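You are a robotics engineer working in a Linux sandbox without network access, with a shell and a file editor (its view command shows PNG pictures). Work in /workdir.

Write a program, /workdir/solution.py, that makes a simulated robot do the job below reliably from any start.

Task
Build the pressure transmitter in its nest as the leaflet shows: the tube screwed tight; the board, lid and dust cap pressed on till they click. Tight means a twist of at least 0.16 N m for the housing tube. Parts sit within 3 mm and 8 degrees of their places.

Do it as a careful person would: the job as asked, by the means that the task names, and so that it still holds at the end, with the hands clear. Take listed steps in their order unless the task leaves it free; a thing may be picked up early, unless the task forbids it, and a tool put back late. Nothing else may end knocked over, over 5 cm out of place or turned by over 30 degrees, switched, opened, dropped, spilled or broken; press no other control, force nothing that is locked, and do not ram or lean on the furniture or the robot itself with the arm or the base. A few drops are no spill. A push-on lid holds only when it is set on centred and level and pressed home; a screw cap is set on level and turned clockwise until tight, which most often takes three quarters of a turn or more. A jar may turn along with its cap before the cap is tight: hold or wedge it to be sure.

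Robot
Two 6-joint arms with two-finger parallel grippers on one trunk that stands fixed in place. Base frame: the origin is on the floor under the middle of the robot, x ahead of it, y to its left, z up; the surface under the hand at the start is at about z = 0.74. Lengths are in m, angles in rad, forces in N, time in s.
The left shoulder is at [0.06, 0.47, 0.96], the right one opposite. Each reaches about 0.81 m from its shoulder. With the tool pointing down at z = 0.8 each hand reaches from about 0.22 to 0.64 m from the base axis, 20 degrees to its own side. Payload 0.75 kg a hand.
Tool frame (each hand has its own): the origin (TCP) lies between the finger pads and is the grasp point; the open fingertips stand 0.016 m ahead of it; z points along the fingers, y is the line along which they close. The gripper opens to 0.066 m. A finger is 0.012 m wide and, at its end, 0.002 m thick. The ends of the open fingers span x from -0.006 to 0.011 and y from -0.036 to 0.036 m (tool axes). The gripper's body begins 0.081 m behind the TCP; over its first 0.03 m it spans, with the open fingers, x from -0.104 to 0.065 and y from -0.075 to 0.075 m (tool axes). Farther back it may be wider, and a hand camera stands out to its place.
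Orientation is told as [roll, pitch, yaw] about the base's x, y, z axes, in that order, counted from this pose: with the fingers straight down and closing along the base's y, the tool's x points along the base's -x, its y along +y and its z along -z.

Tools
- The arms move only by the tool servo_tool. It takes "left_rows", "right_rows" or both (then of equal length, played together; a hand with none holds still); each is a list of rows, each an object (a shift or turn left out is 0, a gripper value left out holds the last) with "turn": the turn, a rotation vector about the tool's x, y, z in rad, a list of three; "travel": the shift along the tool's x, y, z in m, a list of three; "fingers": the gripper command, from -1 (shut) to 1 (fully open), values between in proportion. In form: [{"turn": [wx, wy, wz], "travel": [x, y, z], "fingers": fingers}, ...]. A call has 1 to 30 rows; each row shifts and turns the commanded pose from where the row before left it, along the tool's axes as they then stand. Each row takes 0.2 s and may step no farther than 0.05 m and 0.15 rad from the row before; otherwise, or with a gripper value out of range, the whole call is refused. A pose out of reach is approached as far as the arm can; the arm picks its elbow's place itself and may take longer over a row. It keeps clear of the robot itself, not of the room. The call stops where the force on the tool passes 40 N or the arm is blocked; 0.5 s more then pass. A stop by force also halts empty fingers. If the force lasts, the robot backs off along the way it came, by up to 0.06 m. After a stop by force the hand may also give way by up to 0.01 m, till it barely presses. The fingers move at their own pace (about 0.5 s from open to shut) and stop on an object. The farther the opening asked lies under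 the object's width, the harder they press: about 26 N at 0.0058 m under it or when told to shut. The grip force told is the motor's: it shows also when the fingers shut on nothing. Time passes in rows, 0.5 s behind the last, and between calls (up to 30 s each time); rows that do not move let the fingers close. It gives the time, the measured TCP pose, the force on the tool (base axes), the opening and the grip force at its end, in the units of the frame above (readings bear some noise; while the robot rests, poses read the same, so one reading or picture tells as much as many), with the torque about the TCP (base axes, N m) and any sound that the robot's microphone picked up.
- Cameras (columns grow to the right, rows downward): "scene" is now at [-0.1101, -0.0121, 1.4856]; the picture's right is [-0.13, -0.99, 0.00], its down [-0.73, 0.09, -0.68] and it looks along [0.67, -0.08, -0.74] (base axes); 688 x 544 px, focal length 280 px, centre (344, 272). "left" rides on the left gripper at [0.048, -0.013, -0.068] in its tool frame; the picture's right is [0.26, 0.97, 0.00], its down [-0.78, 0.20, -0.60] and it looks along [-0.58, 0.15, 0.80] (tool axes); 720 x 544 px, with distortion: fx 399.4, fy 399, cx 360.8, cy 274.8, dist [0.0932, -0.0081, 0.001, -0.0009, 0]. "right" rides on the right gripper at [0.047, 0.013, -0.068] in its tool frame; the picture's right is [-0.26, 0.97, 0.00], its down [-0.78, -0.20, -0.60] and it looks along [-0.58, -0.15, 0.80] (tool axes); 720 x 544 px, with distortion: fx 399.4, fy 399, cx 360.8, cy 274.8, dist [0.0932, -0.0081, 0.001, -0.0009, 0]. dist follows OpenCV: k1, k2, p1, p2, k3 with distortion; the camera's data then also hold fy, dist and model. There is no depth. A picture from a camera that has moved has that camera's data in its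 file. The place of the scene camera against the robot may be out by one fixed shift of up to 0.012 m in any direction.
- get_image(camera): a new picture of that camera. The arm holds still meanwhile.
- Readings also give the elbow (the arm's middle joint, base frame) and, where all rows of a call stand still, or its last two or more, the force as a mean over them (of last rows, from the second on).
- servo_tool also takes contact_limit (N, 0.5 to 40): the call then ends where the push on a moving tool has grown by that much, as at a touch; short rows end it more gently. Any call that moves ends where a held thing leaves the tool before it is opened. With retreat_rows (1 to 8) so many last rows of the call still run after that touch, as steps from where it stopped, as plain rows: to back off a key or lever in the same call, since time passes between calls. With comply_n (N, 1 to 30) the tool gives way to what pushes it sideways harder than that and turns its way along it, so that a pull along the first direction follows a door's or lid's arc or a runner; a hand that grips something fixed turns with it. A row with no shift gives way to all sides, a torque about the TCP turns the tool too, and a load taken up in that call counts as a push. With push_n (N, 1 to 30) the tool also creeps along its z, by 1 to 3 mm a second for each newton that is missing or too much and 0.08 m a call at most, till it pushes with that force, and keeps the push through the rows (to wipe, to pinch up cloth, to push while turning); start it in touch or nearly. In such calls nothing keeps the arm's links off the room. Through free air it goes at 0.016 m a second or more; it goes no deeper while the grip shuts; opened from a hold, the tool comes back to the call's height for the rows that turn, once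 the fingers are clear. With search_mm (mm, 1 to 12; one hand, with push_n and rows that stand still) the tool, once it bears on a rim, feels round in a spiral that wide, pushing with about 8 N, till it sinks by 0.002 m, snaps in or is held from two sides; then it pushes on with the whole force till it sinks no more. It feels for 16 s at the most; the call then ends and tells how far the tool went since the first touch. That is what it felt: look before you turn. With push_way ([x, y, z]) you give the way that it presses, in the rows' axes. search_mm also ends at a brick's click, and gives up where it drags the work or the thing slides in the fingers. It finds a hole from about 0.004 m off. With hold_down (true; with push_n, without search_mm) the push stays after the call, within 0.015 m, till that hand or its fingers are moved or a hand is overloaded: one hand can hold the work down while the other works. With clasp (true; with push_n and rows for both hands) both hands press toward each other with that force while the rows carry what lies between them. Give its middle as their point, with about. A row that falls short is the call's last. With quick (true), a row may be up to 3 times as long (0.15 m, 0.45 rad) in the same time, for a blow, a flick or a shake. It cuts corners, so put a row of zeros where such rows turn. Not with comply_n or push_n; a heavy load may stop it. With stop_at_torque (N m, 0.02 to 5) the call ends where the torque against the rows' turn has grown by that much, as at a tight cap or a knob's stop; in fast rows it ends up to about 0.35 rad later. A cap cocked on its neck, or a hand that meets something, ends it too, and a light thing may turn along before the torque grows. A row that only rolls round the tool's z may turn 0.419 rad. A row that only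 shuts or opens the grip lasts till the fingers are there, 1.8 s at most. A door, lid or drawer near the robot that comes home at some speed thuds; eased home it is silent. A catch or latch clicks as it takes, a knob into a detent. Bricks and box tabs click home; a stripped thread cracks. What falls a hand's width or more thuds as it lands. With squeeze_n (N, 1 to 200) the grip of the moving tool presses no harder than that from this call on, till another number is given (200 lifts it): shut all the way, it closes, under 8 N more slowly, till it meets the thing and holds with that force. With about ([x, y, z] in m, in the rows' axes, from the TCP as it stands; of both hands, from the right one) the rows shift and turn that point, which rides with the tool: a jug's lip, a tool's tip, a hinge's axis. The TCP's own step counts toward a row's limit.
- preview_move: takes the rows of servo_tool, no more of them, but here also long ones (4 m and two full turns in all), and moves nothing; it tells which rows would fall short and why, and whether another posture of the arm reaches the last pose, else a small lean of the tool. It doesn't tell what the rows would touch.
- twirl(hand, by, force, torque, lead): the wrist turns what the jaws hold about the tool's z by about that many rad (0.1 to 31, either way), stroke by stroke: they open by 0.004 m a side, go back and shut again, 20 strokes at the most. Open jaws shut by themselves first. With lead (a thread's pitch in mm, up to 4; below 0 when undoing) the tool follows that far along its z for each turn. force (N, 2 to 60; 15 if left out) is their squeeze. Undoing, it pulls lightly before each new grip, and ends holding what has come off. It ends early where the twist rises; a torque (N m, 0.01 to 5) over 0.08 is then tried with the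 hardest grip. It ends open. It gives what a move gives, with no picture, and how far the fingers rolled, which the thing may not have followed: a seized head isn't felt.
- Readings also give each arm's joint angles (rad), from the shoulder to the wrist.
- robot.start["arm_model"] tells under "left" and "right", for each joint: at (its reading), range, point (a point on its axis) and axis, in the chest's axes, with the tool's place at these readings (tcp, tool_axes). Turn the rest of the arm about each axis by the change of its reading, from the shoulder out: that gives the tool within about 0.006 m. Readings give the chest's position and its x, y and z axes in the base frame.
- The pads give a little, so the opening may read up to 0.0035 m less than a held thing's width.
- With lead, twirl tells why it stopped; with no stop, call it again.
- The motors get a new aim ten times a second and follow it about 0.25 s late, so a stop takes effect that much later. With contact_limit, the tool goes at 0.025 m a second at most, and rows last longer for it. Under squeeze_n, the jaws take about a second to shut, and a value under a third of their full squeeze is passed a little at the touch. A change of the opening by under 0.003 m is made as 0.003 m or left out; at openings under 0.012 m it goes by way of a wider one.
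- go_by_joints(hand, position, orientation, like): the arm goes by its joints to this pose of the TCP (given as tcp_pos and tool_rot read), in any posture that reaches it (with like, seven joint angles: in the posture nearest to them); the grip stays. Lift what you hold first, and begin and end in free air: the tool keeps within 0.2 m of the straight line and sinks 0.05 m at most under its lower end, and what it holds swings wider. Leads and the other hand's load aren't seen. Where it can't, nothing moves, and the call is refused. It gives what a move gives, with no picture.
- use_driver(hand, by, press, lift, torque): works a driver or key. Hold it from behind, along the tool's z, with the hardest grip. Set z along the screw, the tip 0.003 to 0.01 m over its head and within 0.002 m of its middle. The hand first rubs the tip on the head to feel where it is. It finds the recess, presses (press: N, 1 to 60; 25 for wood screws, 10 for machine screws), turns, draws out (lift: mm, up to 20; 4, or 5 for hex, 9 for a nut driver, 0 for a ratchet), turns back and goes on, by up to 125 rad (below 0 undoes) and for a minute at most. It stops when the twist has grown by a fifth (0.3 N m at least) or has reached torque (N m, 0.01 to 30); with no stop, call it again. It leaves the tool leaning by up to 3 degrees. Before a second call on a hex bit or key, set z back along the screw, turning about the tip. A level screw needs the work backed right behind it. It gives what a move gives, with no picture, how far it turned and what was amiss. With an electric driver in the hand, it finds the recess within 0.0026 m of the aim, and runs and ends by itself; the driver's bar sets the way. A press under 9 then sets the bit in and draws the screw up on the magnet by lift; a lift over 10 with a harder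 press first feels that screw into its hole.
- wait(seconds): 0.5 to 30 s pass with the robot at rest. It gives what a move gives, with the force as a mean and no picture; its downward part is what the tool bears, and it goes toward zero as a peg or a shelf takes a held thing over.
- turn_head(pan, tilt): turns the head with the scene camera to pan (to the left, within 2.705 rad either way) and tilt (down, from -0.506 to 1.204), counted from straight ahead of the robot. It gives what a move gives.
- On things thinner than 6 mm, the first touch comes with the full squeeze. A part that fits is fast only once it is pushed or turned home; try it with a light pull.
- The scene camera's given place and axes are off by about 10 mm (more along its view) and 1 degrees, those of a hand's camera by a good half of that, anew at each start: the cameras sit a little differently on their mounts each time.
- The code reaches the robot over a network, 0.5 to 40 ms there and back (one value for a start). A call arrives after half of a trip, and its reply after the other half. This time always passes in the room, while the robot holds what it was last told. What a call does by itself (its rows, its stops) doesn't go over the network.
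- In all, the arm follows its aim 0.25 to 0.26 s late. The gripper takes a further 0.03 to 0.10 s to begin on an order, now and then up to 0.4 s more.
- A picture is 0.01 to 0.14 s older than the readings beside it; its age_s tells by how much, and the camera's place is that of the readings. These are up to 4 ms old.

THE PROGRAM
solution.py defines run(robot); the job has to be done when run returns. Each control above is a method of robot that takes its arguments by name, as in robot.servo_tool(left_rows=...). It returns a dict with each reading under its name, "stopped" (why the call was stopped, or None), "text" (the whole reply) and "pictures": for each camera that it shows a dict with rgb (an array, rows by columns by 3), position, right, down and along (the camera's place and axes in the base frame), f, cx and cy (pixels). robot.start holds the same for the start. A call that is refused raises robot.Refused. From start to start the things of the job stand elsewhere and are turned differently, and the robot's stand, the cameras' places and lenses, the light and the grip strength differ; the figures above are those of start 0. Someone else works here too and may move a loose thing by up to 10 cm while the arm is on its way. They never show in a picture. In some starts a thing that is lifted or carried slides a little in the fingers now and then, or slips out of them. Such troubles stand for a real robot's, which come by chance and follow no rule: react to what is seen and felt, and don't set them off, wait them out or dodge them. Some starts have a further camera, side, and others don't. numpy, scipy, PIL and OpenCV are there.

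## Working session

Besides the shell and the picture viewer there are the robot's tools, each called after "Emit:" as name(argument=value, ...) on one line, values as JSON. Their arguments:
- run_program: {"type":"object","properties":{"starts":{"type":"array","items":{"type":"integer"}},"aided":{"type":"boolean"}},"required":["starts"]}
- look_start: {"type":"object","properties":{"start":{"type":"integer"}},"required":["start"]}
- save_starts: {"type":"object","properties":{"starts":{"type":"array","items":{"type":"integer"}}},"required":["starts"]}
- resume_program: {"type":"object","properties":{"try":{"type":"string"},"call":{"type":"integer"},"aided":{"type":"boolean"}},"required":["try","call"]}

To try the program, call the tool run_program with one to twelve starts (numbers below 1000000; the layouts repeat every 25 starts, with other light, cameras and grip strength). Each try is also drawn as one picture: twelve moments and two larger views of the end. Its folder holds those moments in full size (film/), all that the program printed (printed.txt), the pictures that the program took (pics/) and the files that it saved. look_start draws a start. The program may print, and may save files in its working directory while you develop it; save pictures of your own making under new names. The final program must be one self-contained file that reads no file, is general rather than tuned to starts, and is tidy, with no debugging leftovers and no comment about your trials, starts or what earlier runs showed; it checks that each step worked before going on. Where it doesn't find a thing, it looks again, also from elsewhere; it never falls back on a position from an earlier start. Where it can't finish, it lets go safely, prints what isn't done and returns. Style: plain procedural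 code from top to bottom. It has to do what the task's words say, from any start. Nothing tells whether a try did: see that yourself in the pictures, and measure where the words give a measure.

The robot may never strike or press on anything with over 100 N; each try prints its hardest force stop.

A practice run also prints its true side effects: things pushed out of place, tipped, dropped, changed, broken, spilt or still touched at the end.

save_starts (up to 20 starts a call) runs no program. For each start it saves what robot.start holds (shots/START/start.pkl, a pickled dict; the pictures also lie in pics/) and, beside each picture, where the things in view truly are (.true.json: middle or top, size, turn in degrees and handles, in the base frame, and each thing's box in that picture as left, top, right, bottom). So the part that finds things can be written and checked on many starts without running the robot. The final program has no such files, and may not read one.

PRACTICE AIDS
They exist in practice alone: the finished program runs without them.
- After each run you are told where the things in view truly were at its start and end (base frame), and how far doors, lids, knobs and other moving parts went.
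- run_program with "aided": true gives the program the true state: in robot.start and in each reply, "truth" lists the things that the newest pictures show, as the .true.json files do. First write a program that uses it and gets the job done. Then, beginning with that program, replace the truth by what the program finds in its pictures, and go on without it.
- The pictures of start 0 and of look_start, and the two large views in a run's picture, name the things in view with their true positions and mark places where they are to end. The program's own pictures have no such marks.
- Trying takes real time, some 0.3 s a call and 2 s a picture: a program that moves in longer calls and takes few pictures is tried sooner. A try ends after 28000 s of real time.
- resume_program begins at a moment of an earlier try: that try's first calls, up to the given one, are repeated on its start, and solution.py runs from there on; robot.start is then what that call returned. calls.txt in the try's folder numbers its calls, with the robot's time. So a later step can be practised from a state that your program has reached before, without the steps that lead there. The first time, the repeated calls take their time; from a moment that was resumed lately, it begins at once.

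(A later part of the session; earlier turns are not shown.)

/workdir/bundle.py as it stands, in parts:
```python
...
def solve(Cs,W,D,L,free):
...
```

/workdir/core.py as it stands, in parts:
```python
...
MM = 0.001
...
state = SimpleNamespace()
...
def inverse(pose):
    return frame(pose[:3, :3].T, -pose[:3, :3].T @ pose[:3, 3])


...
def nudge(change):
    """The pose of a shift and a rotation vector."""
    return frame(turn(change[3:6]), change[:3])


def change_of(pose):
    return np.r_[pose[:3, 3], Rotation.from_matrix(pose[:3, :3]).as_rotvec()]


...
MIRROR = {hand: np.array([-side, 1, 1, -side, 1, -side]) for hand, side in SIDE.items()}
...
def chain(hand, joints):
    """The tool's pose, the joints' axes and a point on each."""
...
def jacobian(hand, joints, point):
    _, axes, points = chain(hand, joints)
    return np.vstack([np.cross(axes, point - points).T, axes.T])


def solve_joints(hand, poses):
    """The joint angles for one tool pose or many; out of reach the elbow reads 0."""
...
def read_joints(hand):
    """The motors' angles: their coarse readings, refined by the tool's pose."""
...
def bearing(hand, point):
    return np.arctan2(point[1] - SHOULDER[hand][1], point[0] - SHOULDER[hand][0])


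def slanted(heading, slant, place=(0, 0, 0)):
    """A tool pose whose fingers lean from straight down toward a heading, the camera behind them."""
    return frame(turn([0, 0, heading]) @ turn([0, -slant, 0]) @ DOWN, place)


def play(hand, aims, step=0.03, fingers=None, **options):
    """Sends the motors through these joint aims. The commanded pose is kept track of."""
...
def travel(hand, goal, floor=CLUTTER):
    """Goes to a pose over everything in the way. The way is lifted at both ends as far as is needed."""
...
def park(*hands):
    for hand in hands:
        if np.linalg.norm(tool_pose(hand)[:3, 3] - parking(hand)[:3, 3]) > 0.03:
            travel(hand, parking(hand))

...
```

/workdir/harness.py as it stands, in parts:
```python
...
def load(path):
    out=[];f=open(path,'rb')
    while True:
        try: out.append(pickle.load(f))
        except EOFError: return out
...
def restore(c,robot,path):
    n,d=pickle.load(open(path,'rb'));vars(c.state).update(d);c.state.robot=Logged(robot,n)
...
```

```bash
cd /workdir && cat > t5.py <<'E'
import core as c, harness as H, numpy as np, pickle,sys
from core import state
L=H.load(f'runs/{sys.argv[1]}/replies.pkl');hand='left'
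cmd=np.eye(4);ref=None
for i,(n,k,r) in enumerate(L):
    if 'left_tcp_pos' not in r: continue
    state.reply=r;q=c.read_joints(hand);T=c.chain(hand,q)[0]
    tau=c.jacobian(hand,q,T[:3,3]).T@np.r_[r['left_wrist_force'],r['left_torque']]
    aim=q-tau/c.STIFFNESS;A=c.chain(hand,aim)[0]
    for row in k.get('left_rows',[]): cmd=cmd@c.nudge(np.r_[row['travel'],row['turn']])
    if i==5: ref=A@c.inverse(cmd)
    if ref is not None and n=='wait':
        C=ref@cmd
        print(i,'aim-cmd',np.r_[A[:3,3]-C[:3,3],c.change_of(A@c.inverse(C))[3:]]*1000,'joint',(aim-c.solve_joints(hand,C))*1000,'tau',tau)
E
python3 t5.py 015_start1 | cut -c1-200
```

```text
5 aim-cmd [ 0. -0.  0. -0.  0.  0.] joint [ 0.  0. -0. -0.  0.  0.] tau [-0.45  0.56  3.2  -0.18  2.44 -0.04]
7 aim-cmd [-11.36  10.61 -14.14  55.62  52.92   0.52] joint [-1.84  7.97 16.46 -5.53 52.17 -0.3 ] tau [-0.02 -1.4  -1.05 -0.05 -0.23 -0.02]
9 aim-cmd [-1.92  0.57 -1.45  2.52 12.22  3.07] joint [ 0.23  1.7  -0.64 -7.91  8.69 -0.61] tau [-0.4   0.72  2.67 -0.07  1.91  0.01]
11 aim-cmd [-14.    10.72 -15.45  57.22  66.48   2.43] joint [ -2.34  10.18  15.57 -15.43  60.73  -0.04] tau [ 0.31 -1.59 -1.44  0.11 -0.51  0.01]
13 aim-cmd [-6.59  5.26 -8.17 29.25 33.1  -1.04] joint [-0.65  6.93  5.15 -8.22 31.55  3.14] tau [ 0.12 -0.65  0.72 -0.06  1.02 -0.03]
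15 aim-cmd [-2.17  1.67 -3.16  4.12 21.06 13.47] joint [  1.91   4.76  -2.09 -11.05  14.01  -8.91] tau [-0.48  0.18  2.14  0.01  1.7   0.07]
17 aim-cmd [-6.36  9.74 -9.36 45.12 38.92  3.74] joint [ 2.35  6.18  7.47 -1.06 45.93 -0.59] tau [-0.61 -0.08  0.2  -0.22  0.26 -0.02]
19 aim-cmd [ -7.15  10.67 -11.41  50.83  39.52   0.04] joint [ 1.66  7.08 11.8   1.41 45.46  1.89] tau [-0.47 -0.23  0.18 -0.23  0.2  -0.05]
21 aim-cmd [-3.07  3.22 -5.37 16.52 18.69  0.32] joint [ 0.72  5.62  1.94 -4.75 17.07  2.02] tau [-0.16  0.23  2.05 -0.12  1.63 -0.05]
23 aim-cmd [-11.69  14.98 -18.02  72.71  64.96   5.23] joint [ 1.66 13.87 14.88 -3.17 68.71 -2.04] tau [-0.37 -2.03 -1.86 -0.18 -0.71  0.  ]
25 aim-cmd [-10.91  11.76 -14.26  61.26  57.29  -0.01] joint [ 0.1  10.99  9.7  -6.19 63.02  2.58] tau [-0.02 -0.92 -1.1  -0.08 -0.51 -0.04]
27 aim-cmd [-3.53  4.37 -7.59 24.73 23.19 -1.03] joint [ 0.96 10.01 -1.13 -3.43 24.94  3.42] tau [-0.16 -0.51  1.24 -0.14  1.41 -0.05]
29 aim-cmd [ -8.38   8.9  -12.06  47.91  46.49   0.59] joint [ 0.33 11.99  3.9  -6.21 50.66  2.06] tau [-0.14 -1.18 -0.41 -0.11  0.25 -0.01]
31 aim-cmd [-11.1   10.2  -14.13  50.55  60.07   4.54] joint [  0.57  10.46  11.31 -14.79  55.49   0.57] tau [-0.09 -0.54 -0.49  0.06 -0.3   0.02]
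33 aim-cmd [-11.02  10.93 -14.99  56.32  59.18   0.25] joint [  0.54  12.29   9.97 -11.93  58.82   4.93] tau [-0.08 -1.   -0.94 -0.06 -0.3  -0.02]
35 aim-cmd [ 0.22 -0.23 -2.58  1.46  6.65 -1.68] joint [ 1.67  8.62 -9.09 -6.52  5.73  5.66] tau [-0.14  0.28  2.97 -0.12  2.35 -0.04]
37 aim-cmd [-10.33  11.92 -15.7   61.55  60.21  -0.64] joint [  1.86  15.35   5.52 -10.25  64.81   7.45] tau [-0.15 -1.5  -1.16 -0.12 -0.29 -0.05]
39 aim-cmd [-10.8   13.28 -17.95  69.77  60.07  -3.37] joint [ 1.27 17.31  8.45 -4.83 66.16  8.  ] tau [-0.08 -2.07 -1.77 -0.13 -0.61 -0.07]
41 aim-cmd [-10.34  13.93 -16.31  66.18  64.51   9.83] joint [ 3.07 14.4   8.31 -6.69 69.49 -3.75] tau [-0.51 -1.16 -1.52 -0.05 -0.72  0.05]
43 aim-cmd [-8.    3.82 -9.71 27.6  41.72  1.86] joint [ -2.02  12.61  -2.05 -15.59  37.31   0.97] tau [ 0.81 -0.46  0.67  0.17  0.72 -0.  ]
45 aim-cmd [ -7.73   8.68 -12.27  41.15  51.27   8.84] joint [  2.68  12.8    2.93 -12.98  48.71  -2.22] tau [-0.33 -0.42  0.09  0.02  0.14  0.03]
47 aim-cmd [-16.36  12.49 -20.44  65.79  85.35  10.78] joint [ -1.45  18.04  13.33 -22.82  73.74  -5.94] tau [ 0.77 -1.74 -2.21  0.31 -1.12  0.07]
49 aim-cmd [-4.83  3.52 -7.05 22.41 34.14  3.67] joint [  0.94  12.42  -8.96 -13.1   35.58   1.49] tau [ 0.17 -0.15  1.11 -0.01  1.04 -0.02]
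51 aim-cmd [-8.57  5.52 -9.75 36.58 46.87  2.88] joint [ -1.58  12.96  -4.85 -13.07  50.03  -0.14] tau [ 0.27 -0.16  0.31  0.05  0.48 -0.04]
53 aim-cmd [ -8.97   7.19 -12.21  45.08  49.92   3.65] joint [-1.34 15.88 -3.72 -9.26 54.51 -1.66] tau [ 0.02 -0.85 -0.22 -0.04  0.3  -0.02]
55 aim-cmd [ -8.99  10.45 -14.26  58.62  55.29   3.98] joint [ 0.8  18.16 -3.79 -4.7  66.11 -0.76] tau [-0.43 -1.33 -0.97 -0.14 -0.2  -0.01]
57 aim-cmd [-13.72  14.98 -21.1   78.04  73.4    2.17] joint [ 0.24 19.35 12.67 -6.71 74.96  1.29] tau [-0.25 -1.8  -2.28 -0.09 -1.14 -0.02]
59 aim-cmd [ -6.16   5.16 -10.73  29.14  38.8    4.31] joint [  0.66  14.1   -1.26 -11.53  34.44   0.09] tau [ 0.26 -0.07  0.88  0.03  0.8  -0.01]
61 aim-cmd [ -4.37   7.67 -10.9   38.63  39.01  10.65] joint [ 3.25 16.66 -7.2  -3.31 45.32 -6.01] tau [-0.37 -0.79  0.24 -0.13  0.66  0.  ]
63 aim-cmd [ -9.31  10.26 -14.4   55.69  58.33  10.99] joint [ 0.78 17.91 -2.8  -7.19 65.13 -7.52] tau [ 0.04 -0.93 -0.91 -0.03 -0.3  -0.01]
65 aim-cmd [-3.53  6.6  -9.32 28.4  39.76 20.34] joint [  4.4   15.    -7.93  -8.08  40.41 -13.87] tau [-0.68 -0.14  0.77 -0.07  0.72  0.08]
67 aim-cmd [-3.32  2.56 -6.69 17.97 36.21 15.88] joint [  1.89  18.13 -20.83 -13.42  39.79 -10.4 ] tau [ 0.11 -0.46  1.11  0.07  1.31  0.05]
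69 aim-cmd [-13.8   11.55 -17.99  67.23  72.86   2.84] joint [ -1.69  19.65   2.8  -14.39  75.79   0.62] tau [ 0.59 -0.87 -1.62  0.08 -0.94 -0.05]
71 aim-cmd [-12.35   8.34 -16.66  59.84  62.37  -0.77] joint [ -4.11  23.16  -6.28 -10.46  69.03   0.68] tau [ 0.39 -0.4  -0.75 -0.   -0.45 -0.05]
73 aim-cmd [-0.82 -0.67 -3.75  6.44 16.94  8.08] joint [  0.11  16.61 -22.89  -7.3   22.19  -5.82] tau [-0.47  1.34  2.94 -0.09  1.91  0.02]
75 aim-cmd [ -7.36   5.16 -11.46  36.5   44.03   5.69] joint [ -1.32  19.46 -10.24  -9.87  47.08  -3.51] tau [-0.08  0.46  0.94 -0.02  0.49 -0.  ]
77 aim-cmd [ -8.3    6.87 -13.34  45.31  44.83  -0.82] joint [-1.62 19.28 -4.62 -6.5  48.84  2.09] tau [-0.06  0.58  0.78 -0.1   0.32 -0.06]
79 aim-cmd [-10.54   8.09 -15.57  50.52  55.74   5.16] joint [-2.24 20.68 -1.57 -9.95 55.46 -3.66] tau [ 0.11  0.1   0.1  -0.02 -0.09  0.  ]
81 aim-cmd [-10.34   8.87 -16.21  50.63  63.26  11.59] joint [  0.17  22.92  -4.99 -14.89  61.58  -6.44] tau [-0.25 -0.25 -0.16  0.04  0.1   0.06]
83 aim-cmd [ -4.5    5.28 -11.14  34.07  31.69  -0.61] joint [ 0.79 18.9  -8.45 -3.83 35.97  3.35] tau [-0.4   0.88  1.67 -0.19  0.97 -0.04]
85 aim-cmd [ -7.62   4.28 -11.2   32.06  48.89   8.25] joint [ -0.81  20.53 -13.7  -16.44  49.19  -3.98] tau [-0.03  0.56  0.98  0.06  0.77  0.03]
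87 aim-cmd [ -9.     7.85 -14.8   48.18  52.84   4.93] joint [-0.67 20.69 -4.6  -9.5  54.82 -2.14] tau [-0.02  0.65  0.41 -0.05 -0.03  0.  ]
89 aim-cmd [-2.61 -1.69 -3.81  5.6  21.37  3.99] joint [ -1.74  16.63 -23.4  -12.69  24.81  -2.  ] tau [ 0.21  1.89  3.12  0.03  1.86 -0.  ]
91 aim-cmd [-3.64  0.75 -6.13 12.91 24.42  5.35] joint [ -1.25  14.39 -12.46  -9.84  23.7   -3.48] tau [ 0.05  2.01  2.87 -0.04  1.55  0.02]
93 aim-cmd [-3.08 -3.46 -2.84  1.2  18.89  1.3 ] joint [ -3.74  16.3  -24.79 -14.28  21.53  -0.54] tau [ 0.67  1.59  3.27  0.09  2.07 -0.03]
95 aim-cmd [ -7.5    6.61 -10.88  39.8   43.64   7.09] joint [-0.78 16.   -5.44 -6.93 48.05 -5.14] tau [-0.19 -0.66  0.24 -0.1   0.43  0.01]
97 aim-cmd [ 0.22 -3.04  0.79 -4.96  3.72  2.55] joint [ -1.46   8.57 -19.17  -5.62   9.23  -2.26] tau [-0.03  1.2   3.34 -0.08  2.31 -0.03]
99 aim-cmd [-2.59 -0.93 -2.8   4.94 17.27  6.87] joint [ -2.    10.73 -14.52  -8.62  18.75  -6.21] tau [ 0.18  0.67  2.43 -0.    1.69 -0.01]
101 aim-cmd [-0.45  0.49 -2.48  8.37 12.94  6.8 ] joint [  0.72  11.46 -16.97  -3.24  20.32  -4.96] tau [-0.6   0.66  2.35 -0.2   1.66 -0.03]
103 aim-cmd [-12.15  11.05 -21.22  71.48  69.51   6.94] joint [ -2.2   33.2  -10.76  -6.31  77.09  -6.2 ] tau [ 0.12  0.76 -0.34 -0.06 -0.72 -0.03]
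105 aim-cmd [-10.71  11.28 -23.89  66.62  71.75  17.94] joint [  0.49  37.69 -10.2   -8.48  69.86 -14.47] tau [-0.44  1.74  0.33 -0.05 -0.53  0.06]
107 aim-cmd [-11.4    9.25 -24.13  64.56  73.54  11.32] joint [ -1.21  41.38 -16.88 -13.31  72.31  -8.03] tau [ 0.07  2.71  0.86  0.08 -0.41  0.04]
109 aim-cmd [-13.94  15.1  -27.57  89.82  88.65  12.63] joint [  0.38  41.84 -10.93  -8.42  95.    -8.67] tau [-0.39  1.6  -0.74 -0.05 -1.42  0.05]
111 aim-cmd [ -8.43   6.48 -18.35  52.98  60.14   8.23] joint [ -0.99  37.22 -25.79 -11.1   67.88  -5.36] tau [-0.09  3.2   1.7   0.02  0.09  0.01]
113 aim-cmd [-19.1   20.49 -34.05 124.58 107.98   1.57] joint [ -1.88  48.59  -7.67  -3.64 123.94  -0.18] tau [ 0.13  0.18 -2.95 -0.07 -2.54 -0.05]
115 aim-cmd [-2.19  2.3  -6.81 21.51 22.43  4.26] joint [  0.3   18.56 -19.11  -2.85  31.49  -2.63] tau [-0.41 -0.61  1.25 -0.19  1.45 -0.03]
117 aim-cmd [-6.65  4.38 -8.01 32.16 39.68  6.39] joint [ -1.47  15.44 -12.72  -9.1   47.47  -4.49] tau [-0.01 -0.47  0.38 -0.04  0.42 -0.01]
119 aim-cmd [-4.89  2.01 -8.51 23.5  29.91  2.64] joint [ -2.03  19.35 -15.97  -7.9   33.87  -1.71] tau [ 0.07 -0.85  0.81 -0.07  1.18 -0.04]
```

```bash
cd /workdir && cat > t5.py <<'E'
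import core as c, harness as H, numpy as np, pickle,sys
from core import state
L=H.load(f'runs/{sys.argv[1]}/replies.pkl');hand='left'
q0=None
for i,(n,k,r) in enumerate(L):
    if 'left_tcp_pos' not in r: continue
    state.reply=r;q=c.read_joints(hand);T=c.chain(hand,q)[0]
    if i==3: q0=q
    J=c.jacobian(hand,q,T[:3,3]);F=np.array(r['left_wrist_force']);M=np.array(r['left_torque'])
    rows=k.get('left_rows',[])
    mv=np.sum([np.r_[row['travel'],row['turn']] for row in rows],0) if rows else None
    if q0 is not None and (i<int(sys.argv[2])) and (n!='wait' or L[min(i+1,len(L)-1)][0]!='wait'): print(i,n[:4],r['clock'],'q',(q-q0)*1000,'F',F,'M',M,'tf',(J[:3].T@F)[:3],'tm',(J[3:].T@M)[3:], '' if mv is None else np.linalg.solve(J,np.r_[T[:3,:3]@mv[:3],T[:3,:3]@mv[3:]]).round(3)*1000)
E
python3 t5.py 014_start1 100 | cut -c1-250
```

```text
3 wait 107.0 q [0. 0. 0. 0. 0. 0.] F [-7.2  9.3  2.8] M [0.22 0.08 0.01] tf [ 0.24 -0.18  2.33] tm [0.07 0.22 0.01] 
4 serv 107.8 q [-0.31  2.74 -4.17 -0.09  0.7  -0.06] F [-8.9 10.7  0.6] M [-0.2  -0.11 -0.01] tf [-0.01  1.45  3.69] tm [-0.04 -0.22 -0.  ] [-0. -0.  0.  0. 10. -0.]
6 wait 109.8 q [-0.2   4.61 -8.11 -0.09  5.91 -0.27] F [-9.3 10.5  0.6] M [-0.2  -0.11  0.02] tf [-0.28  1.46  3.71] tm [-0.05 -0.22 -0.03] 
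7 serv 110.5 q [-0.2   5.06 -9.03 -0.09  6.62 -0.27] F [-4.4  4.1  1.8] M [0.01 0.03 0.03] tf [-0.47 -0.32  1.05] tm [-0.02  0.03 -0.03] [-0. -0.  0.  0.  4. -0.]
9 wait 112.5 q [ 0.08  5.62 -9.39 -0.41  6.47 -0.15] F [-3.2  3.8  1.6] M [0.04 0.06 0.03] tf [-0.02 -0.33  0.84] tm [-0.03  0.07 -0.03] 
10 serv 113.2 q [ 0.08  5.78 -9.39 -0.41  6.39 -0.15] F [-2.8  4.3  2.3] M [0.02 0.02 0.01] tf [ 0.36 -0.74  0.63] tm [-0.01  0.03 -0.01] [-0. -0.  0.  0.  4. -0.]
12 wait 115.2 q [ 0.13  5.82 -8.65 -0.4   6.79 -0.14] F [-2.5  3.8  1.5] M [0.02 0.06 0.03] tf [ 0.31 -0.32  0.75] tm [-0.04  0.05 -0.04] 
13 serv 116.0 q [ 0.31  6.4  -9.57 -0.15 10.98  0.16] F [-4.9  6.3  0.7] M [-0.25 -0.16  0.01] tf [0.16 0.62 1.99] tm [-0.04 -0.29 -0.02] [-0. -0.  0.  0.  4. -0.]
15 wait 118.0 q [ 0.13  6.56 -9.57  0.54 10.9   0.01] F [-4.   5.9  1. ] M [-0.2  -0.07  0.01] tf [0.42 0.32 1.64] tm [-0.07 -0.2  -0.03] 
16 serv 118.7 q [ 0.1   6.65 -9.49  0.48 12.9  -0.23] F [-7.7  8.5 -1. ] M [-0.22 -0.13  0.01] tf [-0.3   2.12  3.55] tm [-0.04 -0.25 -0.02] [-0. -0.  0. -0. -4.  0.]
18 wait 120.7 q [  0.12   7.6  -11.17   0.48  13.6   -0.22] F [-5.9  7.3  0.4] M [-0.25 -0.12  0.03] tf [0.08 0.99 2.49] tm [-0.07 -0.27 -0.05] 
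19 serv 121.4 q [  0.26   7.59 -11.14   0.72  13.63   0.28] F [-6.8  8.5  1.9] M [0.04 0.14 0.01] tf [0.12 0.27 2.4 ] tm [-0.08  0.12 -0.03] [-0. -0.  0. -0. -4.  0.]
21 wait 123.4 q [  0.29   7.93 -11.73   0.73  13.12   0.29] F [-4.6  6.9  1.2] M [0.04 0.07 0.04] tf [0.53 0.35 1.9 ] tm [-0.04  0.08 -0.05] 
22 serv 124.1 q [  0.31   8.61 -12.99   0.99  11.37  -4.71] F [-6.9  7.6  1. ] M [0.26 0.1  0.01] tf [-0.28  0.74  2.52] tm [0.08 0.26 0.02] [-0. -0.  0. -0. -4.  0.]
24 wait 126.1 q [ -0.     8.14 -12.17   0.9   10.39  -4.77] F [-7.3  8.5  0.7] M [-0.04  0.04 -0.05] tf [-0.11  1.04  2.89] tm [-0.04 -0.01  0.03] 
25 serv 127.0 q [ -0.23   8.58 -12.94   0.5    4.42  -5.33] F [-2.7  2.2  1.3] M [0.23 0.09 0.  ] tf [-0.41 -0.35  0.51] tm [0.07 0.23 0.02] [-0. -0.  0. -0. -4.  0.]
27 wait 129.0 q [ -0.09   9.2  -13.37   0.74   4.53  -4.82] F [-1.5  1.2  1. ] M [0.04 0.16 0.01] tf [-0.24 -0.37  0.18] tm [-0.1   0.13 -0.04] 
28 serv 129.7 q [  0.02   9.51 -13.97   0.77   4.77  -4.8 ] F [-6.9  9.2  1.2] M [-0.12 -0.03  0.04] tf [0.35 0.77 2.79] tm [-0.06 -0.11 -0.05] [-0. -0.  0. -0. -4.  0.]
30 wait 131.7 q [  0.06   9.7  -14.55   0.78   4.34  -4.79] F [-7.   8.1  1.6] M [-0.09 -0.01  0.03] tf [-0.13  0.42  2.43] tm [-0.06 -0.08 -0.04] 
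31 serv 132.5 q [  0.21   9.55 -14.01  -0.44  -2.26  -5.12] F [-3.4  4.8  1.4] M [ 0.16  0.11 -0.01] tf [ 0.28 -0.09  1.15] tm [0.02 0.19 0.01] [-0. -0.  0. -0. -4.  0.]
33 wait 134.5 q [  0.2   10.18 -15.5    0.59  -1.97  -5.02] F [-6.3  8.9  0.3] M [-0.07  0.05  0.01] tf [0.52 1.24 2.92] tm [-0.08 -0.02 -0.03] 
34 serv 135.2 q [  0.05  10.59 -15.93   0.59   4.58  -5.27] F [-4.8  6.2  0.8] M [-0.24 -0.14  0.04] tf [0.16 0.54 1.91] tm [-0.06 -0.27 -0.05] [-0. -0.  0.  0. 12. -0.]
36 wait 137.2 q [ -0.02  11.06 -16.39   0.76   4.75  -4.8 ] F [-4.3  5.9  0.6] M [-0.22 -0.1   0.01] tf [0.28 0.59 1.82] tm [-0.06 -0.23 -0.03] 
37 serv 137.9 q [  0.37  11.39 -17.04  -0.54   3.39  -5.05] F [-7.1  8.1  1.9] M [ 0.23  0.12 -0.01] tf [-0.18  0.25  2.34] tm [0.06 0.25 0.03] [ -0.  -0.   0.  -0. -12.   0.]
39 wait 140.0 q [  0.19  11.48 -17.15  -0.43   1.28  -5.12] F [-5.7  7.2  1.5] M [0.26 0.11 0.01] tf [0.13 0.28 2.04] tm [0.07 0.27 0.01] 
40 serv 140.8 q [  0.43  11.7  -17.72  10.26  -5.99  -6.65] F [-0.5  1.   1.3] M [-0.1   0.02  0.04] tf [ 0.16 -0.66 -0.15] tm [-0.09 -0.06 -0.06] [-0.  0. -0. 10.  0.  0.]
42 wait 142.8 q [  0.28  12.05 -17.47  13.78  -6.04  -6.71] F [-0.6  2.8  0.5] M [-0.2  -0.05 -0.02] tf [0.82 0.02 0.53] tm [-0.08 -0.19 -0.01] 
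43 serv 143.5 q [  0.33  12.49 -18.3   13.79  -2.74  -6.91] F [-6.7  7.3 -0.2] M [-0.25 -0.13  0.02] tf [-0.28  1.42  2.82] tm [-0.06 -0.28 -0.04] [-0.  0. -0.  4.  0.  0.]
45 wait 145.5 q [  0.35  13.12 -19.76  13.79  -2.09  -6.9 ] F [-5.5  7.3  0.6] M [-0.2  -0.12  0.  ] tf [0.29 0.83 2.33] tm [-0.03 -0.23 -0.01] 
46 serv 146.2 q [  0.35  13.12 -19.76  13.79  -2.09  -6.9 ] F [-7.2 10.2 -0.1] M [-0.25 -0.13  0.02] tf [0.63 1.69 3.49] tm [-0.06 -0.28 -0.04] [-0.  0. -0.  4.  0.  0.]
48 wait 148.2 q [  0.37  13.29 -20.05  13.8   -2.34  -6.9 ] F [-6.5  7.8 -0.2] M [-0.22 -0.12  0.  ] tf [0.01 1.45 2.89] tm [-0.05 -0.25 -0.02] 
49 serv 148.9 q [  0.48  13.6  -20.65  13.83  -2.11  -6.87] F [-2.5  3.6  0.8] M [-0.13 -0.03  0.01] tf [0.24 0.08 0.94] tm [-0.06 -0.12 -0.03] [-0.  0. -0. -4. -0. -0.]
51 wait 150.9 q [  0.57  13.67 -20.49  13.85  -2.05  -6.85] F [-2.8  3.   0.2] M [-0.1  -0.01  0.02] tf [-0.14  0.41  1.07] tm [-0.06 -0.08 -0.04] 
52 serv 151.7 q [  0.57  13.83 -20.49  13.85  -2.12  -6.85] F [-2.3  3.8  0.9] M [-0.08  0.01  0.03] tf [0.42 0.02 0.91] tm [-0.06 -0.05 -0.05] [-0.  0. -0. -4. -0. -0.]
54 wait 153.7 q [  0.57  14.3  -20.95  13.86  -1.96  -6.85] F [-1.6  2.7 -0.3] M [-0.03 -0.05  0.03] tf [0.31 0.59 0.97] tm [ 0.01 -0.05 -0.02] 
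55 serv 154.4 q [  0.54  14.47 -20.95  13.98  -2.03  -8.86] F [-2.   3.7  0. ] M [-0.06  0.03  0.  ] tf [0.52 0.54 1.15] tm [-0.06 -0.03 -0.02] [-0.  0. -0. -4. -0. -0.]
57 wait 156.4 q [  0.36  14.79 -21.52  14.12  -0.84  -8.42] F [-1.9  3.7  1.7] M [-0.11  0.    0.05] tf [ 0.56 -0.51  0.54] tm [-0.08 -0.08 -0.07] 
58 serv 157.1 q [  0.02  14.73 -21.37   4.32  -4.6   -4.9 ] F [ 2.7 -3.5  1.4] M [ 0.25  0.08 -0.01] tf [-0.1  -1.44 -1.71] tm [0.1  0.24 0.04] [-0.  0. -0. -4.  0. -0.]
60 wait 159.1 q [  0.09  14.63 -19.75   4.34  -6.03  -4.88] F [ 0.7 -0.2 -0.6] M [ 0.05 -0.05  0.  ] tf [0.25 0.29 0.04] tm [0.07 0.01 0.02] 
61 serv 159.8 q [  0.16  14.87 -19.38   4.4   -5.63  -4.86] F [ 4.6 -5.6  1.6] M [ 0.22  0.09 -0.04] tf [-0.03 -1.94 -2.57] tm [0.08 0.23 0.06] [-0.  0. -0. -4.  0. -0.]
63 wait 161.8 q [  0.03  14.94 -18.96   4.36  -5.42  -4.89] F [-0.1  0.   1.6] M [0.08 0.02 0.01] tf [-0.05 -0.98 -0.54] tm [0.03 0.07 0.  ] 
64 serv 162.5 q [  0.03  15.1  -18.96   4.36  -5.5   -4.89] F [ 3.8 -5.   1.3] M [0.13 0.21 0.02] tf [-0.17 -1.63 -2.2 ] tm [-0.08  0.23 -0.04] [-0.  0. -0. 10.  0.  0.]
66 wait 164.5 q [  0.21  14.93 -17.71   4.41  -6.16  -4.85] F [ 3.1 -4.7  1.6] M [0.15 0.18 0.  ] tf [-0.38 -1.73 -2.12] tm [-0.04  0.23 -0.01] 
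67 serv 165.2 q [  4.47  15.13 -17.5    4.78  -6.17  -1.63] F [ 1.  -1.   1.1] M [0.04 0.05 0.02] tf [ 0.08 -0.86 -0.77] tm [-0.02  0.06 -0.02] [ 6. -0.  0.  0. -0. -0.]
69 wait 167.2 q [  5.25  15.44 -17.51   4.53  -6.01   0.09] F [ 0.6 -0.7  1.3] M [0.05 0.06 0.05] tf [ 0.01 -0.92 -0.71] tm [-0.03  0.08 -0.05] 
70 serv 168.0 q [  5.59  15.39 -17.4    6.65  -5.93  -5.08] F [-1.8  2.1  0.9] M [-0.09  0.   -0.02] tf [-0.01 -0.19  0.46] tm [-0.05 -0.07  0.  ] [ 2. -0.  0.  0. -0. -0.]
72 wait 170.0 q [  5.79  15.37 -17.38   6.71  -5.91  -5.03] F [-1.8  1.   0.8] M [-0.07  0.01  0.04] tf [-0.45 -0.24  0.26] tm [-0.06 -0.05 -0.05] 
73 serv 170.7 q [  6.31  15.42 -17.46   6.86  -5.98  -4.93] F [-1.   0.8  0.7] M [-0.07 -0.02  0.02] tf [-0.15 -0.26  0.11] tm [-0.03 -0.07 -0.03] [ 2. -0.  0.  0. -0. -0.]
75 wait 172.7 q [  7.35  15.36 -17.36   6.58  -5.89  -5.13] F [-0.7  1.   0.1] M [-0.05  0.01  0.  ] tf [0.07 0.1  0.3 ] tm [-0.04 -0.03 -0.01] 
76 serv 173.4 q [  7.46  15.44 -17.5    6.61  -6.01  -5.1 ] F [-2.1  2.1  0.9] M [-0.07 -0.01  0.05] tf [-0.15 -0.16  0.51] tm [-0.05 -0.06 -0.06] [-2. -0. -0. -0.  0.  0.]
78 wait 175.4 q [  7.42  15.6  -17.5    6.8   -6.1   -5.14] F [-1.8  2.3  0.4] M [-0.09  0.01  0.  ] tf [0.07 0.14 0.68] tm [-0.06 -0.06 -0.02] 
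79 serv 176.1 q [  8.02  15.88 -17.42   6.97  -6.19  -5.02] F [-3.6  3.7 -0.7] M [-0.13 -0.02  0.01] tf [-0.22  1.12  1.68] tm [-0.07 -0.11 -0.03] [-2. -0.  0. -0. -0.  0.]
81 wait 178.1 q [  7.76  16.13 -18.04   7.64  -6.    -5.18] F [-2.8  3.   0. ] M [-0.13  0.    0.  ] tf [-0.12  0.55  1.14] tm [-0.08 -0.1  -0.03] 
82 serv 178.8 q [  7.77  16.21 -18.17   7.97  -6.12  -6.7 ] F [-3.8  5.5  0.3] M [-0.14 -0.08  0.02] tf [0.4  0.7  1.75] tm [-0.03 -0.16 -0.03] [-2. -0. -0. -0.  0.  0.]
84 wait 180.9 q [  7.65  16.76 -19.25   8.06  -5.58  -2.79] F [-3.8  3.5 -1.1] M [-0.12 -0.13  0.01] tf [-0.39  1.36  1.81] tm [ 0.02 -0.18 -0.  ] 
85 serv 181.6 q [  6.66  16.64 -19.06   8.17  -5.4   -3.06] F [0.5 0.5 0. ] M [0.02 0.01 0.01] tf [0.43 0.01 0.02] tm [ 0.    0.02 -0.01] [-2. -0.  0. -0. -0.  0.]
87 wait 183.6 q [  6.35  16.93 -19.53   8.17  -5.82  -2.88] F [ 1.  -1.3  1. ] M [ 0.   -0.01  0.01] tf [-0.05 -0.83 -0.8 ] tm [ 0.   -0.01 -0.01] 
88 serv 184.3 q [  4.32  16.7  -18.88   7.97  -5.33  -2.86] F [-4.   5.8  0.1] M [-0.16 -0.09  0.01] tf [0.41 0.87 1.92] tm [-0.04 -0.18 -0.02] [-2. -0.  0. -0. -0.  0.]
90 wait 186.3 q [  3.93  16.99 -19.93   7.85  -4.4   -2.94] F [-5.   5.2  0.4] M [-0.14 -0.05  0.  ] tf [-0.3   0.71  1.87] tm [-0.05 -0.14 -0.02] 
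91 serv 187.0 q [  4.15  16.97 -19.91   7.85  -4.37  -1.9 ] F [ 4.  -3.6 -0.2] M [0.12 0.04 0.02] tf [ 0.46 -0.59 -1.42] tm [ 0.04  0.12 -0.  ] [ 6. -0.  0.  0. -0. -0.]
93 wait 189.0 q [  4.34  16.86 -18.88   7.9   -5.41  -1.86] F [ 3.1 -3.8  0.5] M [0.12 0.06 0.01] tf [-0.04 -0.96 -1.54] tm [0.03 0.13 0.  ] 
94 serv 189.7 q [ 4.6  16.72  0.88  9.74 -7.51 -6.9 ] F [ 0.2 -1.  -0.5] M [-0.19 -0.06 -0.03] tf [-0.3   0.18 -0.09] tm [-0.06 -0.18  0.01] [-0. -0. 21. -0. -0.  0.]
96 wait 191.7 q [ 4.93 17.1  -0.07  9.97 -0.67 -6.8 ] F [-4.   4.8 -0.8] M [-0.15 -0.15  0.03] tf [0.02 1.36 2.06] tm [ 0.01 -0.21 -0.03] 
97 serv 192.4 q [ 5.04 17.18 -0.2  10.   -0.79 -6.78] F [-0.7  0.1  1.4] M [ 0.13  0.08 -0.01] tf [-0.29 -0.78 -0.33] tm [0.02 0.15 0.02] [-0. -0.  4. -0. -0.  0.]
99 wait 194.4 q [ 5.14 17.    0.66 10.03 -1.89 -6.76] F [-0.6  1.   0.9] M [0.11 0.06 0.01] tf [ 0.11 -0.39  0.02] tm [ 0.02  0.12 -0.  ] 
```

```bash
cd /workdir && cat > solution.py <<'E'
import sys; sys.path.insert(0,'/workdir')
import core as c, harness as H, numpy as np, time
from core import state,shift,MM,inverse
from scipy.spatial.transform import Rotation
def run(robot):
    H.restore(c,robot,'/workdir/runs/011_start1/ck_stock.pkl');r=state.robot
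    hand='left';c.park('right')
    p=state.things['nest'][:3,3]+[0,0,0.09]
    c.travel(hand,c.slanted(c.bearing(hand,p),0.3,p))
    state.reply=r.wait(seconds=1.0);q0=c.read_joints(hand)
    def show(tag):
        q=c.read_joints(hand);T=c.chain(hand,q)[0];J=c.jacobian(hand,q,T[:3,3]);R=state.reply
        tau=np.r_[(J[:3].T@R['left_wrist_force'])[:3],(J[3:].T@R['left_torque'])[3:]]
        H.log(tag,R['clock'],'q',(q-q0)*1000,'lag',(q-state.aim[hand])*1000,'tau/K',tau/c.STIFFNESS*1000)
    show('0')
    for i in range(8): state.reply=r.wait(seconds=0.5);show('wait')
    for i in range(8): state.reply=r.servo_tool(left_rows=[{}]);show('zero')
    for i in range(4): state.reply=r.servo_tool(left_rows=[{}]*5);show('zero5')
    def gbj(j):
        pose=c.chain(hand,j)[0]
        state.reply=r.go_by_joints(hand=hand, position=pose[:3, 3].tolist(), like=np.insert(j * c.MIRROR[hand], 2, 0).tolist(),orientation=Rotation.from_matrix(pose[:3, :3] @ c.DOWN).as_euler("xyz").tolist());state.aim[hand]=j
    for j,ds in ((4,[0,0,0,10,3,3,3,-3,-3,-3,-3,-3,-3,-3]),(2,[20,3,3,3,-10,-10,-3,-3,-3])):
        for d in ds:
            a=state.aim[hand].copy();a[j]+=d*1e-3;gbj(a);show(f'gbj {j} {d}')
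    H.log(state.reply['text'])
    for i in range(4): state.reply=r.wait(seconds=0.5);show('wait')
E
```

```text
(no output)
```

Emit:
resume_program(try="011_start1", call=59)

```text
start 1: the program ran to its end; ended at 147 s after 50 calls; force stops 0; side effects: none; picture: runs/016_start1/film.png
truly, at the start (base frame, m): pressure port middle [0.543, 0.083, 0.766], turned -62.0 degrees; sealing gasket middle [0.438, 0.134, 0.772], turned -91.0 degrees; measuring cell middle [0.451, 0.256, 0.747], turned -76.0 degrees; board carrier middle [0.513, -0.044, 0.752], turned 55.0 degrees; circuit board middle [0.438, 0.099, 0.781], turned -91.0 degrees; housing tube middle [0.414, -0.259, 0.761], turned -66.0 degrees; connector lid middle [0.445, -0.16, 0.754], turned 113.0 degrees; dust cap middle [0.515, -0.115, 0.748], turned 138.0 degrees; parts holder middle [0.438, 0.144, 0.757], turned -91.0 degrees
truly, at the end (base frame, m): pressure port middle [0.543, 0.083, 0.766], turned -62.0 degrees; sealing gasket middle [0.438, 0.134, 0.772], turned -91.0 degrees; measuring cell middle [0.451, 0.256, 0.747], turned -76.0 degrees; circuit board middle [0.438, 0.099, 0.781], turned -91.0 degrees; housing tube middle [0.414, -0.259, 0.761], turned -66.0 degrees; connector lid middle [0.445, -0.16, 0.754], turned 113.0 degrees; dust cap middle [0.515, -0.115, 0.748], turned 138.0 degrees; parts holder middle [0.438, 0.144, 0.757], turned -91.0 degrees; transmitter leaflet middle [0.712, -0.105, 0.873], turned -88.0 degrees
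```

```bash
cd /workdir && cat runs/016_start1/log.txt
```

```text
0 107.0 q [0. 0. 0. 0. 0. 0.] lag [ 0.63  3.08 20.46 -2.5   6.83  5.44] tau/K [ 0.97 -0.65 10.14  2.89  4.9   1.36]
wait 108.0 q [ 0.03 -0.03 -0.21 -0.03 -0.42 -0.  ] lag [ 0.66  3.05 20.25 -2.53  6.41  5.44] tau/K [-0.99  0.85 10.72  2.    4.98  4.15]
wait 109.0 q [-0.04  1.07 -2.19 -0.46 -0.63  0.04] lag [ 0.59  4.14 18.27 -2.96  6.2   5.48] tau/K [-0.97  0.49 11.03  1.98  4.07 -1.07]
wait 110.0 q [-0.11  1.09 -1.94 -0.48 -2.18  0.03] lag [ 0.51  4.16 18.52 -2.98  4.65  5.47] tau/K [-1.37  1.42 10.5   1.88  5.15  1.47]
wait 111.0 q [-0.05  1.22 -2.14 -0.6  -2.68 -0.21] lag [ 0.58  4.3  18.31 -3.1   4.15  5.23] tau/K [-1.71 -0.4   7.83  2.03  4.04  3.31]
wait 112.0 q [ 0.06  1.76 -3.2  -0.56 -2.09 -0.18] lag [ 0.69  4.83 17.26 -3.06  4.74  5.26] tau/K [-0.67  0.92  8.77  0.9   4.3   2.45]
wait 113.0 q [ 0.08  2.25 -3.95 -0.56 -2.09 -0.18] lag [ 0.71  5.32 16.51 -3.06  4.74  5.26] tau/K [-1.11  1.19  8.62 -0.45  4.72 -2.05]
wait 114.0 q [ 0.1   2.42 -4.24 -0.55 -2.34 -0.17] lag [ 0.72  5.5  16.22 -3.05  4.49  5.26] tau/K [-1.83  0.37  8.15  0.04  3.33 -1.68]
wait 115.0 q [ 0.19  2.   -4.08 -0.52 -2.05 -0.15] lag [ 0.82  5.08 16.38 -3.03  4.78  5.28] tau/K [0.68 1.3  8.5  1.79 4.04 1.4 ]
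zero 115.7 q [ 0.3   2.08 -4.21 -0.49 -2.16 -0.13] lag [ 0.93  5.16 16.25 -2.99  4.67  5.31] tau/K [ 1.   -0.44  6.04  0.58  3.36 -1.26]
zero 116.4 q [ 0.3   2.25 -4.21 -0.49 -2.24 -0.13] lag [ 0.93  5.32 16.25 -2.99  4.59  5.31] tau/K [-0.22  0.08  5.72  1.    3.22 -0.08]
zero 117.2 q [ 0.21  2.8  -5.3  -0.52 -1.67 -0.15] lag [ 0.84  5.87 15.16 -3.02  5.16  5.29] tau/K [ 2.48  0.48  6.33  0.51  2.88 -0.46]
zero 117.9 q [ 0.32  2.88 -5.43 -0.49 -1.78 -0.13] lag [ 0.95  5.95 15.03 -2.99  5.04  5.31] tau/K [-3.2   1.66  6.89  0.07  2.22 -0.8 ]
zero 118.6 q [ 0.33  2.84 -5.35 -0.52 -2.03 -0.13] lag [ 0.96  5.91 15.11 -3.03  4.79  5.31] tau/K [0.92 0.85 5.2  1.41 3.08 1.1 ]
zero 119.3 q [ 0.24  3.09 -5.51 -0.55 -2.25 -0.15] lag [ 0.86  6.17 14.95 -3.05  4.58  5.29] tau/K [ 0.76 -0.79  4.71  1.95  1.65  5.84]
zero 120.0 q [ 0.35  3.17 -5.64 -0.52 -2.36 -0.13] lag [ 0.97  6.25 14.82 -3.02  4.46  5.31] tau/K [0.1  1.03 6.5  1.63 2.62 0.41]
zero 120.7 q [ 0.35  3.49 -6.09 -0.52 -2.12 -0.13] lag [ 0.97  6.56 14.37 -3.02  4.71  5.31] tau/K [-2.88  0.71  5.67  2.31  1.54  2.65]
zero5 122.2 q [ 0.26  3.74 -6.25 -0.55 -2.33 -0.15] lag [ 0.88  6.82 14.21 -3.05  4.5   5.29] tau/K [ 0.35 -1.02  4.08 -0.17  2.5   1.62]
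zero5 123.8 q [ 0.37  3.98 -6.38 -0.51 -2.52 -0.13] lag [ 0.99  7.06 14.08 -3.01  4.3   5.31] tau/K [-1.    0.78  5.85  0.08  2.67  1.81]
zero5 125.3 q [ 0.37  3.9  -5.68 -0.51 -3.76 -0.13] lag [ 0.99  6.97 14.78 -3.01  3.07  5.31] tau/K [0.92 0.42 4.9  0.87 1.14 2.4 ]
zero5 126.8 q [ 0.11  5.07 -6.91 -0.59 -4.31 -0.18] lag [ 0.74  8.15 13.55 -3.09  2.52  5.26] tau/K [-2.63  2.61  5.96  1.01  1.94  2.52]
gbj 4 0 127.5 q [ 0.13  5.25 -7.2  -0.58 -4.56 -0.17] lag [ 0.76  8.32 13.26 -3.08  2.27  5.26] tau/K [-0.86  4.54 16.06  1.61 -1.82  2.97]
gbj 4 0 128.2 q [ 0.15  5.42 -7.49 -0.58 -4.81 -0.17] lag [ 0.77  8.5  12.97 -3.08  2.01  5.27] tau/K [-0.48  6.23 17.1   2.46 -1.31  4.49]
gbj 4 0 128.9 q [ 0.15  5.42 -7.72 -0.58 -4.61 -0.17] lag [ 0.77  8.49 12.74 -3.08  2.22  5.27] tau/K [-1.38  4.27 14.51  1.18 -2.3   0.91]
gbj 4 10 129.7 q [ 0.11  6.15 -8.89 -0.45  4.5  -0.15] lag [ 0.73  9.23 11.56 -2.95  1.32  5.29] tau/K [-0.45  3.72 15.95 -2.8  -5.53 -1.27]
gbj 4 3 130.4 q [ 0.11  5.99 -8.89 -0.45  4.58 -0.15] lag [ 0.73  9.07 11.56 -2.95 -1.6   5.29] tau/K [ 0.73  0.76  4.49 -2.19 -1.37 -3.39]
gbj 4 3 131.1 q [ 0.1   6.19 -8.98 -0.41  4.75 -0.15] lag [ 0.72  9.27 11.48 -2.91 -4.43  5.29] tau/K [ 0.05 -8.73 -8.91 -2.95  3.15 -2.2 ]
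gbj 4 3 131.8 q [  0.4    6.53 -10.42  -0.44  15.08   0.25] lag [ 1.02  9.61 10.04 -2.94  2.91  5.69] tau/K [ 0.    6.17 17.27 -2.77 -6.46 -2.05]
gbj 4 -3 132.5 q [  0.42   7.02 -11.17  -0.44  15.08   0.25] lag [ 1.04 10.1   9.29 -2.94  5.91  5.69] tau/K [ 1.73  4.08 13.09 -1.39 -4.19 -0.16]
gbj 4 -3 133.2 q [  0.     9.   -13.83   0.65  15.09  -0.28] lag [ 0.63 12.07  6.63 -1.85  8.92  5.16] tau/K [-1.07  5.29 17.42 -3.35 -2.08 -1.59]
gbj 4 -3 133.9 q [  0.45   9.07 -13.97  -0.3    7.99  -0.07] lag [ 1.08 12.15  6.49 -2.81  4.82  5.37] tau/K [ 0.02 -2.1   1.23  2.86  5.38 -0.43]
gbj 4 -3 134.7 q [  0.72   9.41 -14.37  -0.26   6.43  -0.02] lag [ 1.34 12.49  6.09 -2.77  6.25  5.41] tau/K [ 1.09 -3.02  0.5  -2.47  5.23 -1.82]
gbj 4 -3 135.4 q [  0.54   9.41 -14.37   0.43   6.43  -0.17] lag [ 1.17 12.49  6.09 -2.07  9.26  5.27] tau/K [ 1.59 -2.47  0.26 -2.87  5.55 -4.72]
gbj 4 -3 136.1 q [ -0.1   11.31 -20.36   0.67   6.62  -0.13] lag [ 0.53 14.39  0.1  -1.83 12.45  5.3 ] tau/K [ 1.38  4.38 15.98 -2.16 -4.21 -2.55]
gbj 4 -3 136.8 q [  0.21  11.51 -20.67   0.82   6.03   0.16] lag [ 0.84 14.59 -0.21 -1.68 14.86  5.6 ] tau/K [ 1.65 -1.67  1.93 -3.93  6.11 -4.68]
gbj 2 20 137.5 q [ 0.31 10.93  0.96  1.03 -7.02  0.21] lag [ 0.94 14.01  1.42 -1.47  1.81  5.65] tau/K [  0.59  -7.94 -11.23  -2.02   5.71   0.29]
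gbj 2 3 138.3 q [ 0.41 10.99  9.5   0.89 -6.13  0.33] lag [ 1.04 14.07  6.96 -1.61  2.7   5.77] tau/K [ 1.31  4.12 11.49 -0.56 -5.52 -4.82]
gbj 2 3 139.0 q [ 0.28 11.63  8.25  0.87 -3.86  0.3 ] lag [ 0.9  14.71  2.71 -1.63  4.97  5.74] tau/K [ 1.31  1.82  8.51 -2.89 -2.82 -4.73]
gbj 2 3 139.7 q [ 0.65 11.86 10.49  0.98 -5.84  0.38] lag [ 1.28 14.94  1.95 -1.52  2.99  5.82] tau/K [-1.04 -6.12 -9.75 -2.26  5.89 -3.31]
gbj 2 -10 140.4 q [ 0.05 11.59 10.03  0.96 -7.28 -1.52] lag [ 0.67 14.66 11.49 -1.54  1.55  3.92] tau/K [ 0.21 -3.23 -0.96  2.39  5.36  0.06]
gbj 2 -10 141.1 q [ 0.17 11.89  3.13  2.78 -6.23 -1.79] lag [ 0.8  14.97 14.59  0.28  2.59  3.65] tau/K [ 3.94  3.62 10.31 -3.2   2.36 -3.19]
gbj 2 -3 141.9 q [ 0.33 12.13 -1.96  2.61 -6.56 -2.01] lag [ 0.96 15.21 12.5   0.11  2.27  3.42] tau/K [ 1.5   7.29 15.64 -1.95 -5.47 -2.43]
gbj 2 -3 142.6 q [ 0.12 11.86 -5.08  1.02 -3.92 -1.84] lag [ 0.75 14.93 12.38 -1.48  4.91  3.6 ] tau/K [-2.68  1.13  4.51  2.56  5.81  3.72]
gbj 2 -3 143.3 q [ -0.05  12.23 -12.97   0.87  -4.29  -1.89] lag [ 0.58 15.31  7.49 -1.63  4.54  3.54] tau/K [-0.68  6.   14.98  2.61 -6.34  3.67]
clock: 143.3
left_tcp_pos: [0.4519, -0.0021, 0.8273]
left_tool_rot: [0.028, -0.297, -0.963]
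left_wrist_force: [-8.0, 9.2, -0.1]
left_torque: [-0.18, -0.23, -0.02]
left_opening: 0.0659
left_gripper_force: 0.2
left_joint angles: [0.878, 0.873, 0.0, 0.998, -0.003, 0.972, -0.08]
left_elbow: [0.231, 0.2641, 1.1069]
right_tcp_pos: [0.2906, -0.4492, 1.0019]
right_tool_rot: [0.007, 0.037, 0.111]
right_wrist_force: [1.1, 0.0, 0.5]
right_torque: [0.04, 0.0, 0.0]
right_opening: 0.0659
right_gripper_force: 0.1
right_joint angles: [0.084, -0.377, 0.0, 2.149, 0.005, 1.408, -0.03]
right_elbow: [0.005, -0.4752, 1.2612]
chest position: [-0.0, -0.0001, 0.9602]
chest axes: [[1.0, 0.0, 0.0], [0.0, 1.0, 0.0], [0.0, 0.0, 1.0]]
head pan, tilt: [0.0, 0.949]
wait 144.3 q [ -0.03  12.23 -13.22   0.86  -4.59  -1.89] lag [ 0.6  15.3   7.24 -1.64  4.24  3.54] tau/K [-1.29  5.64 15.73  0.8  -5.18  2.29]
wait 145.3 q [ -0.01  12.63 -14.2    0.86  -4.28  -1.89] lag [ 0.62 15.7   6.26 -1.64  4.54  3.55] tau/K [ 1.43  6.53 13.89  3.9  -5.17  5.55]
wait 146.3 q [  0.01  12.64 -14.49   0.87  -4.46  -1.88] lag [ 0.64 15.72  5.97 -1.63  4.37  3.55] tau/K [-0.04  3.05 11.13  3.02 -4.75  4.87]
wait 147.3 q [  0.01  12.64 -14.49   0.87  -4.46  -1.88] lag [ 0.64 15.72  5.97 -1.63  4.37  3.55] tau/K [-2.38  1.46  6.24  1.32 -1.96 -1.59]
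```

```bash
cd /workdir && cat > solution.py <<'E'
import sys; sys.path.insert(0,'/workdir')
import core as c, harness as H, numpy as np, time
from core import state,shift,MM,inverse
from scipy.spatial.transform import Rotation
def run(robot):
    H.restore(c,robot,'/workdir/runs/011_start1/ck_stock.pkl');r=state.robot
    hand='left'
    p=np.array([0.42,0.33,0.86])
    c.travel(hand,c.slanted(c.bearing(hand,p),0.1,p))
    state.reply=r.wait(seconds=25.0);q0=c.read_joints(hand);H.log(q0)
    def show(tag):
        q=c.read_joints(hand);T=c.chain(hand,q)[0];J=c.jacobian(hand,q,T[:3,3]);R=state.reply
        tau=np.r_[(J[:3].T@R['left_wrist_force'])[:3],(J[3:].T@R['left_torque'])[3:]]
        H.log(tag,'q',(q-q0)*1000,'lag',(q-state.aim[hand])*1000,'tau/K',tau/c.STIFFNESS*1000,'F',R['left_wrist_force'],R['left_torque'])
    show('0')
    for j,ds in ((5,[2]*12+[-2]*12),(4,[1.5]*12+[-1.5]*16),(2,[1.5]*16+[-1.5]*20)):
        for d in ds:
            a=state.aim[hand].copy();a[j]+=d*1e-3;c.play(hand,[a,a,a]);show(f'{j} {d}')
E
```

```text
(no output)
```

Emit:
resume_program(try="011_start1", call=59)

```text
start 1: the program ran to its end; ended at 224 s after 90 calls; force stops 0; side effects: none; picture: runs/017_start1/film.png
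truly, at the start (base frame, m): pressure port middle [0.543, 0.083, 0.766], turned -62.0 degrees; sealing gasket middle [0.438, 0.134, 0.772], turned -91.0 degrees; measuring cell middle [0.451, 0.256, 0.747], turned -76.0 degrees; board carrier middle [0.513, -0.044, 0.752], turned 55.0 degrees; circuit board middle [0.438, 0.099, 0.781], turned -91.0 degrees; housing tube middle [0.414, -0.259, 0.761], turned -66.0 degrees; connector lid middle [0.445, -0.16, 0.754], turned 113.0 degrees; dust cap middle [0.515, -0.115, 0.748], turned 138.0 degrees; parts holder middle [0.438, 0.144, 0.757], turned -91.0 degrees
truly, at the end (base frame, m): pressure port middle [0.543, 0.083, 0.766], turned -62.0 degrees; sealing gasket middle [0.438, 0.134, 0.772], turned -91.0 degrees; measuring cell middle [0.451, 0.256, 0.747], turned -76.0 degrees; board carrier middle [0.513, -0.044, 0.752], turned 55.0 degrees; circuit board middle [0.438, 0.099, 0.781], turned -91.0 degrees; housing tube middle [0.414, -0.259, 0.761], turned -66.0 degrees; connector lid middle [0.445, -0.16, 0.754], turned 113.0 degrees; dust cap middle [0.515, -0.115, 0.748], turned 138.0 degrees; parts holder middle [0.438, 0.144, 0.757], turned -91.0 degrees; transmitter leaflet middle [0.712, -0.105, 0.873], turned -88.0 degrees; brass bush middle [0.776, 0.559, 0.755], turned -180.0 degrees; parts bin middle [0.8, 0.52, 0.8], turned -89.0 degrees
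```

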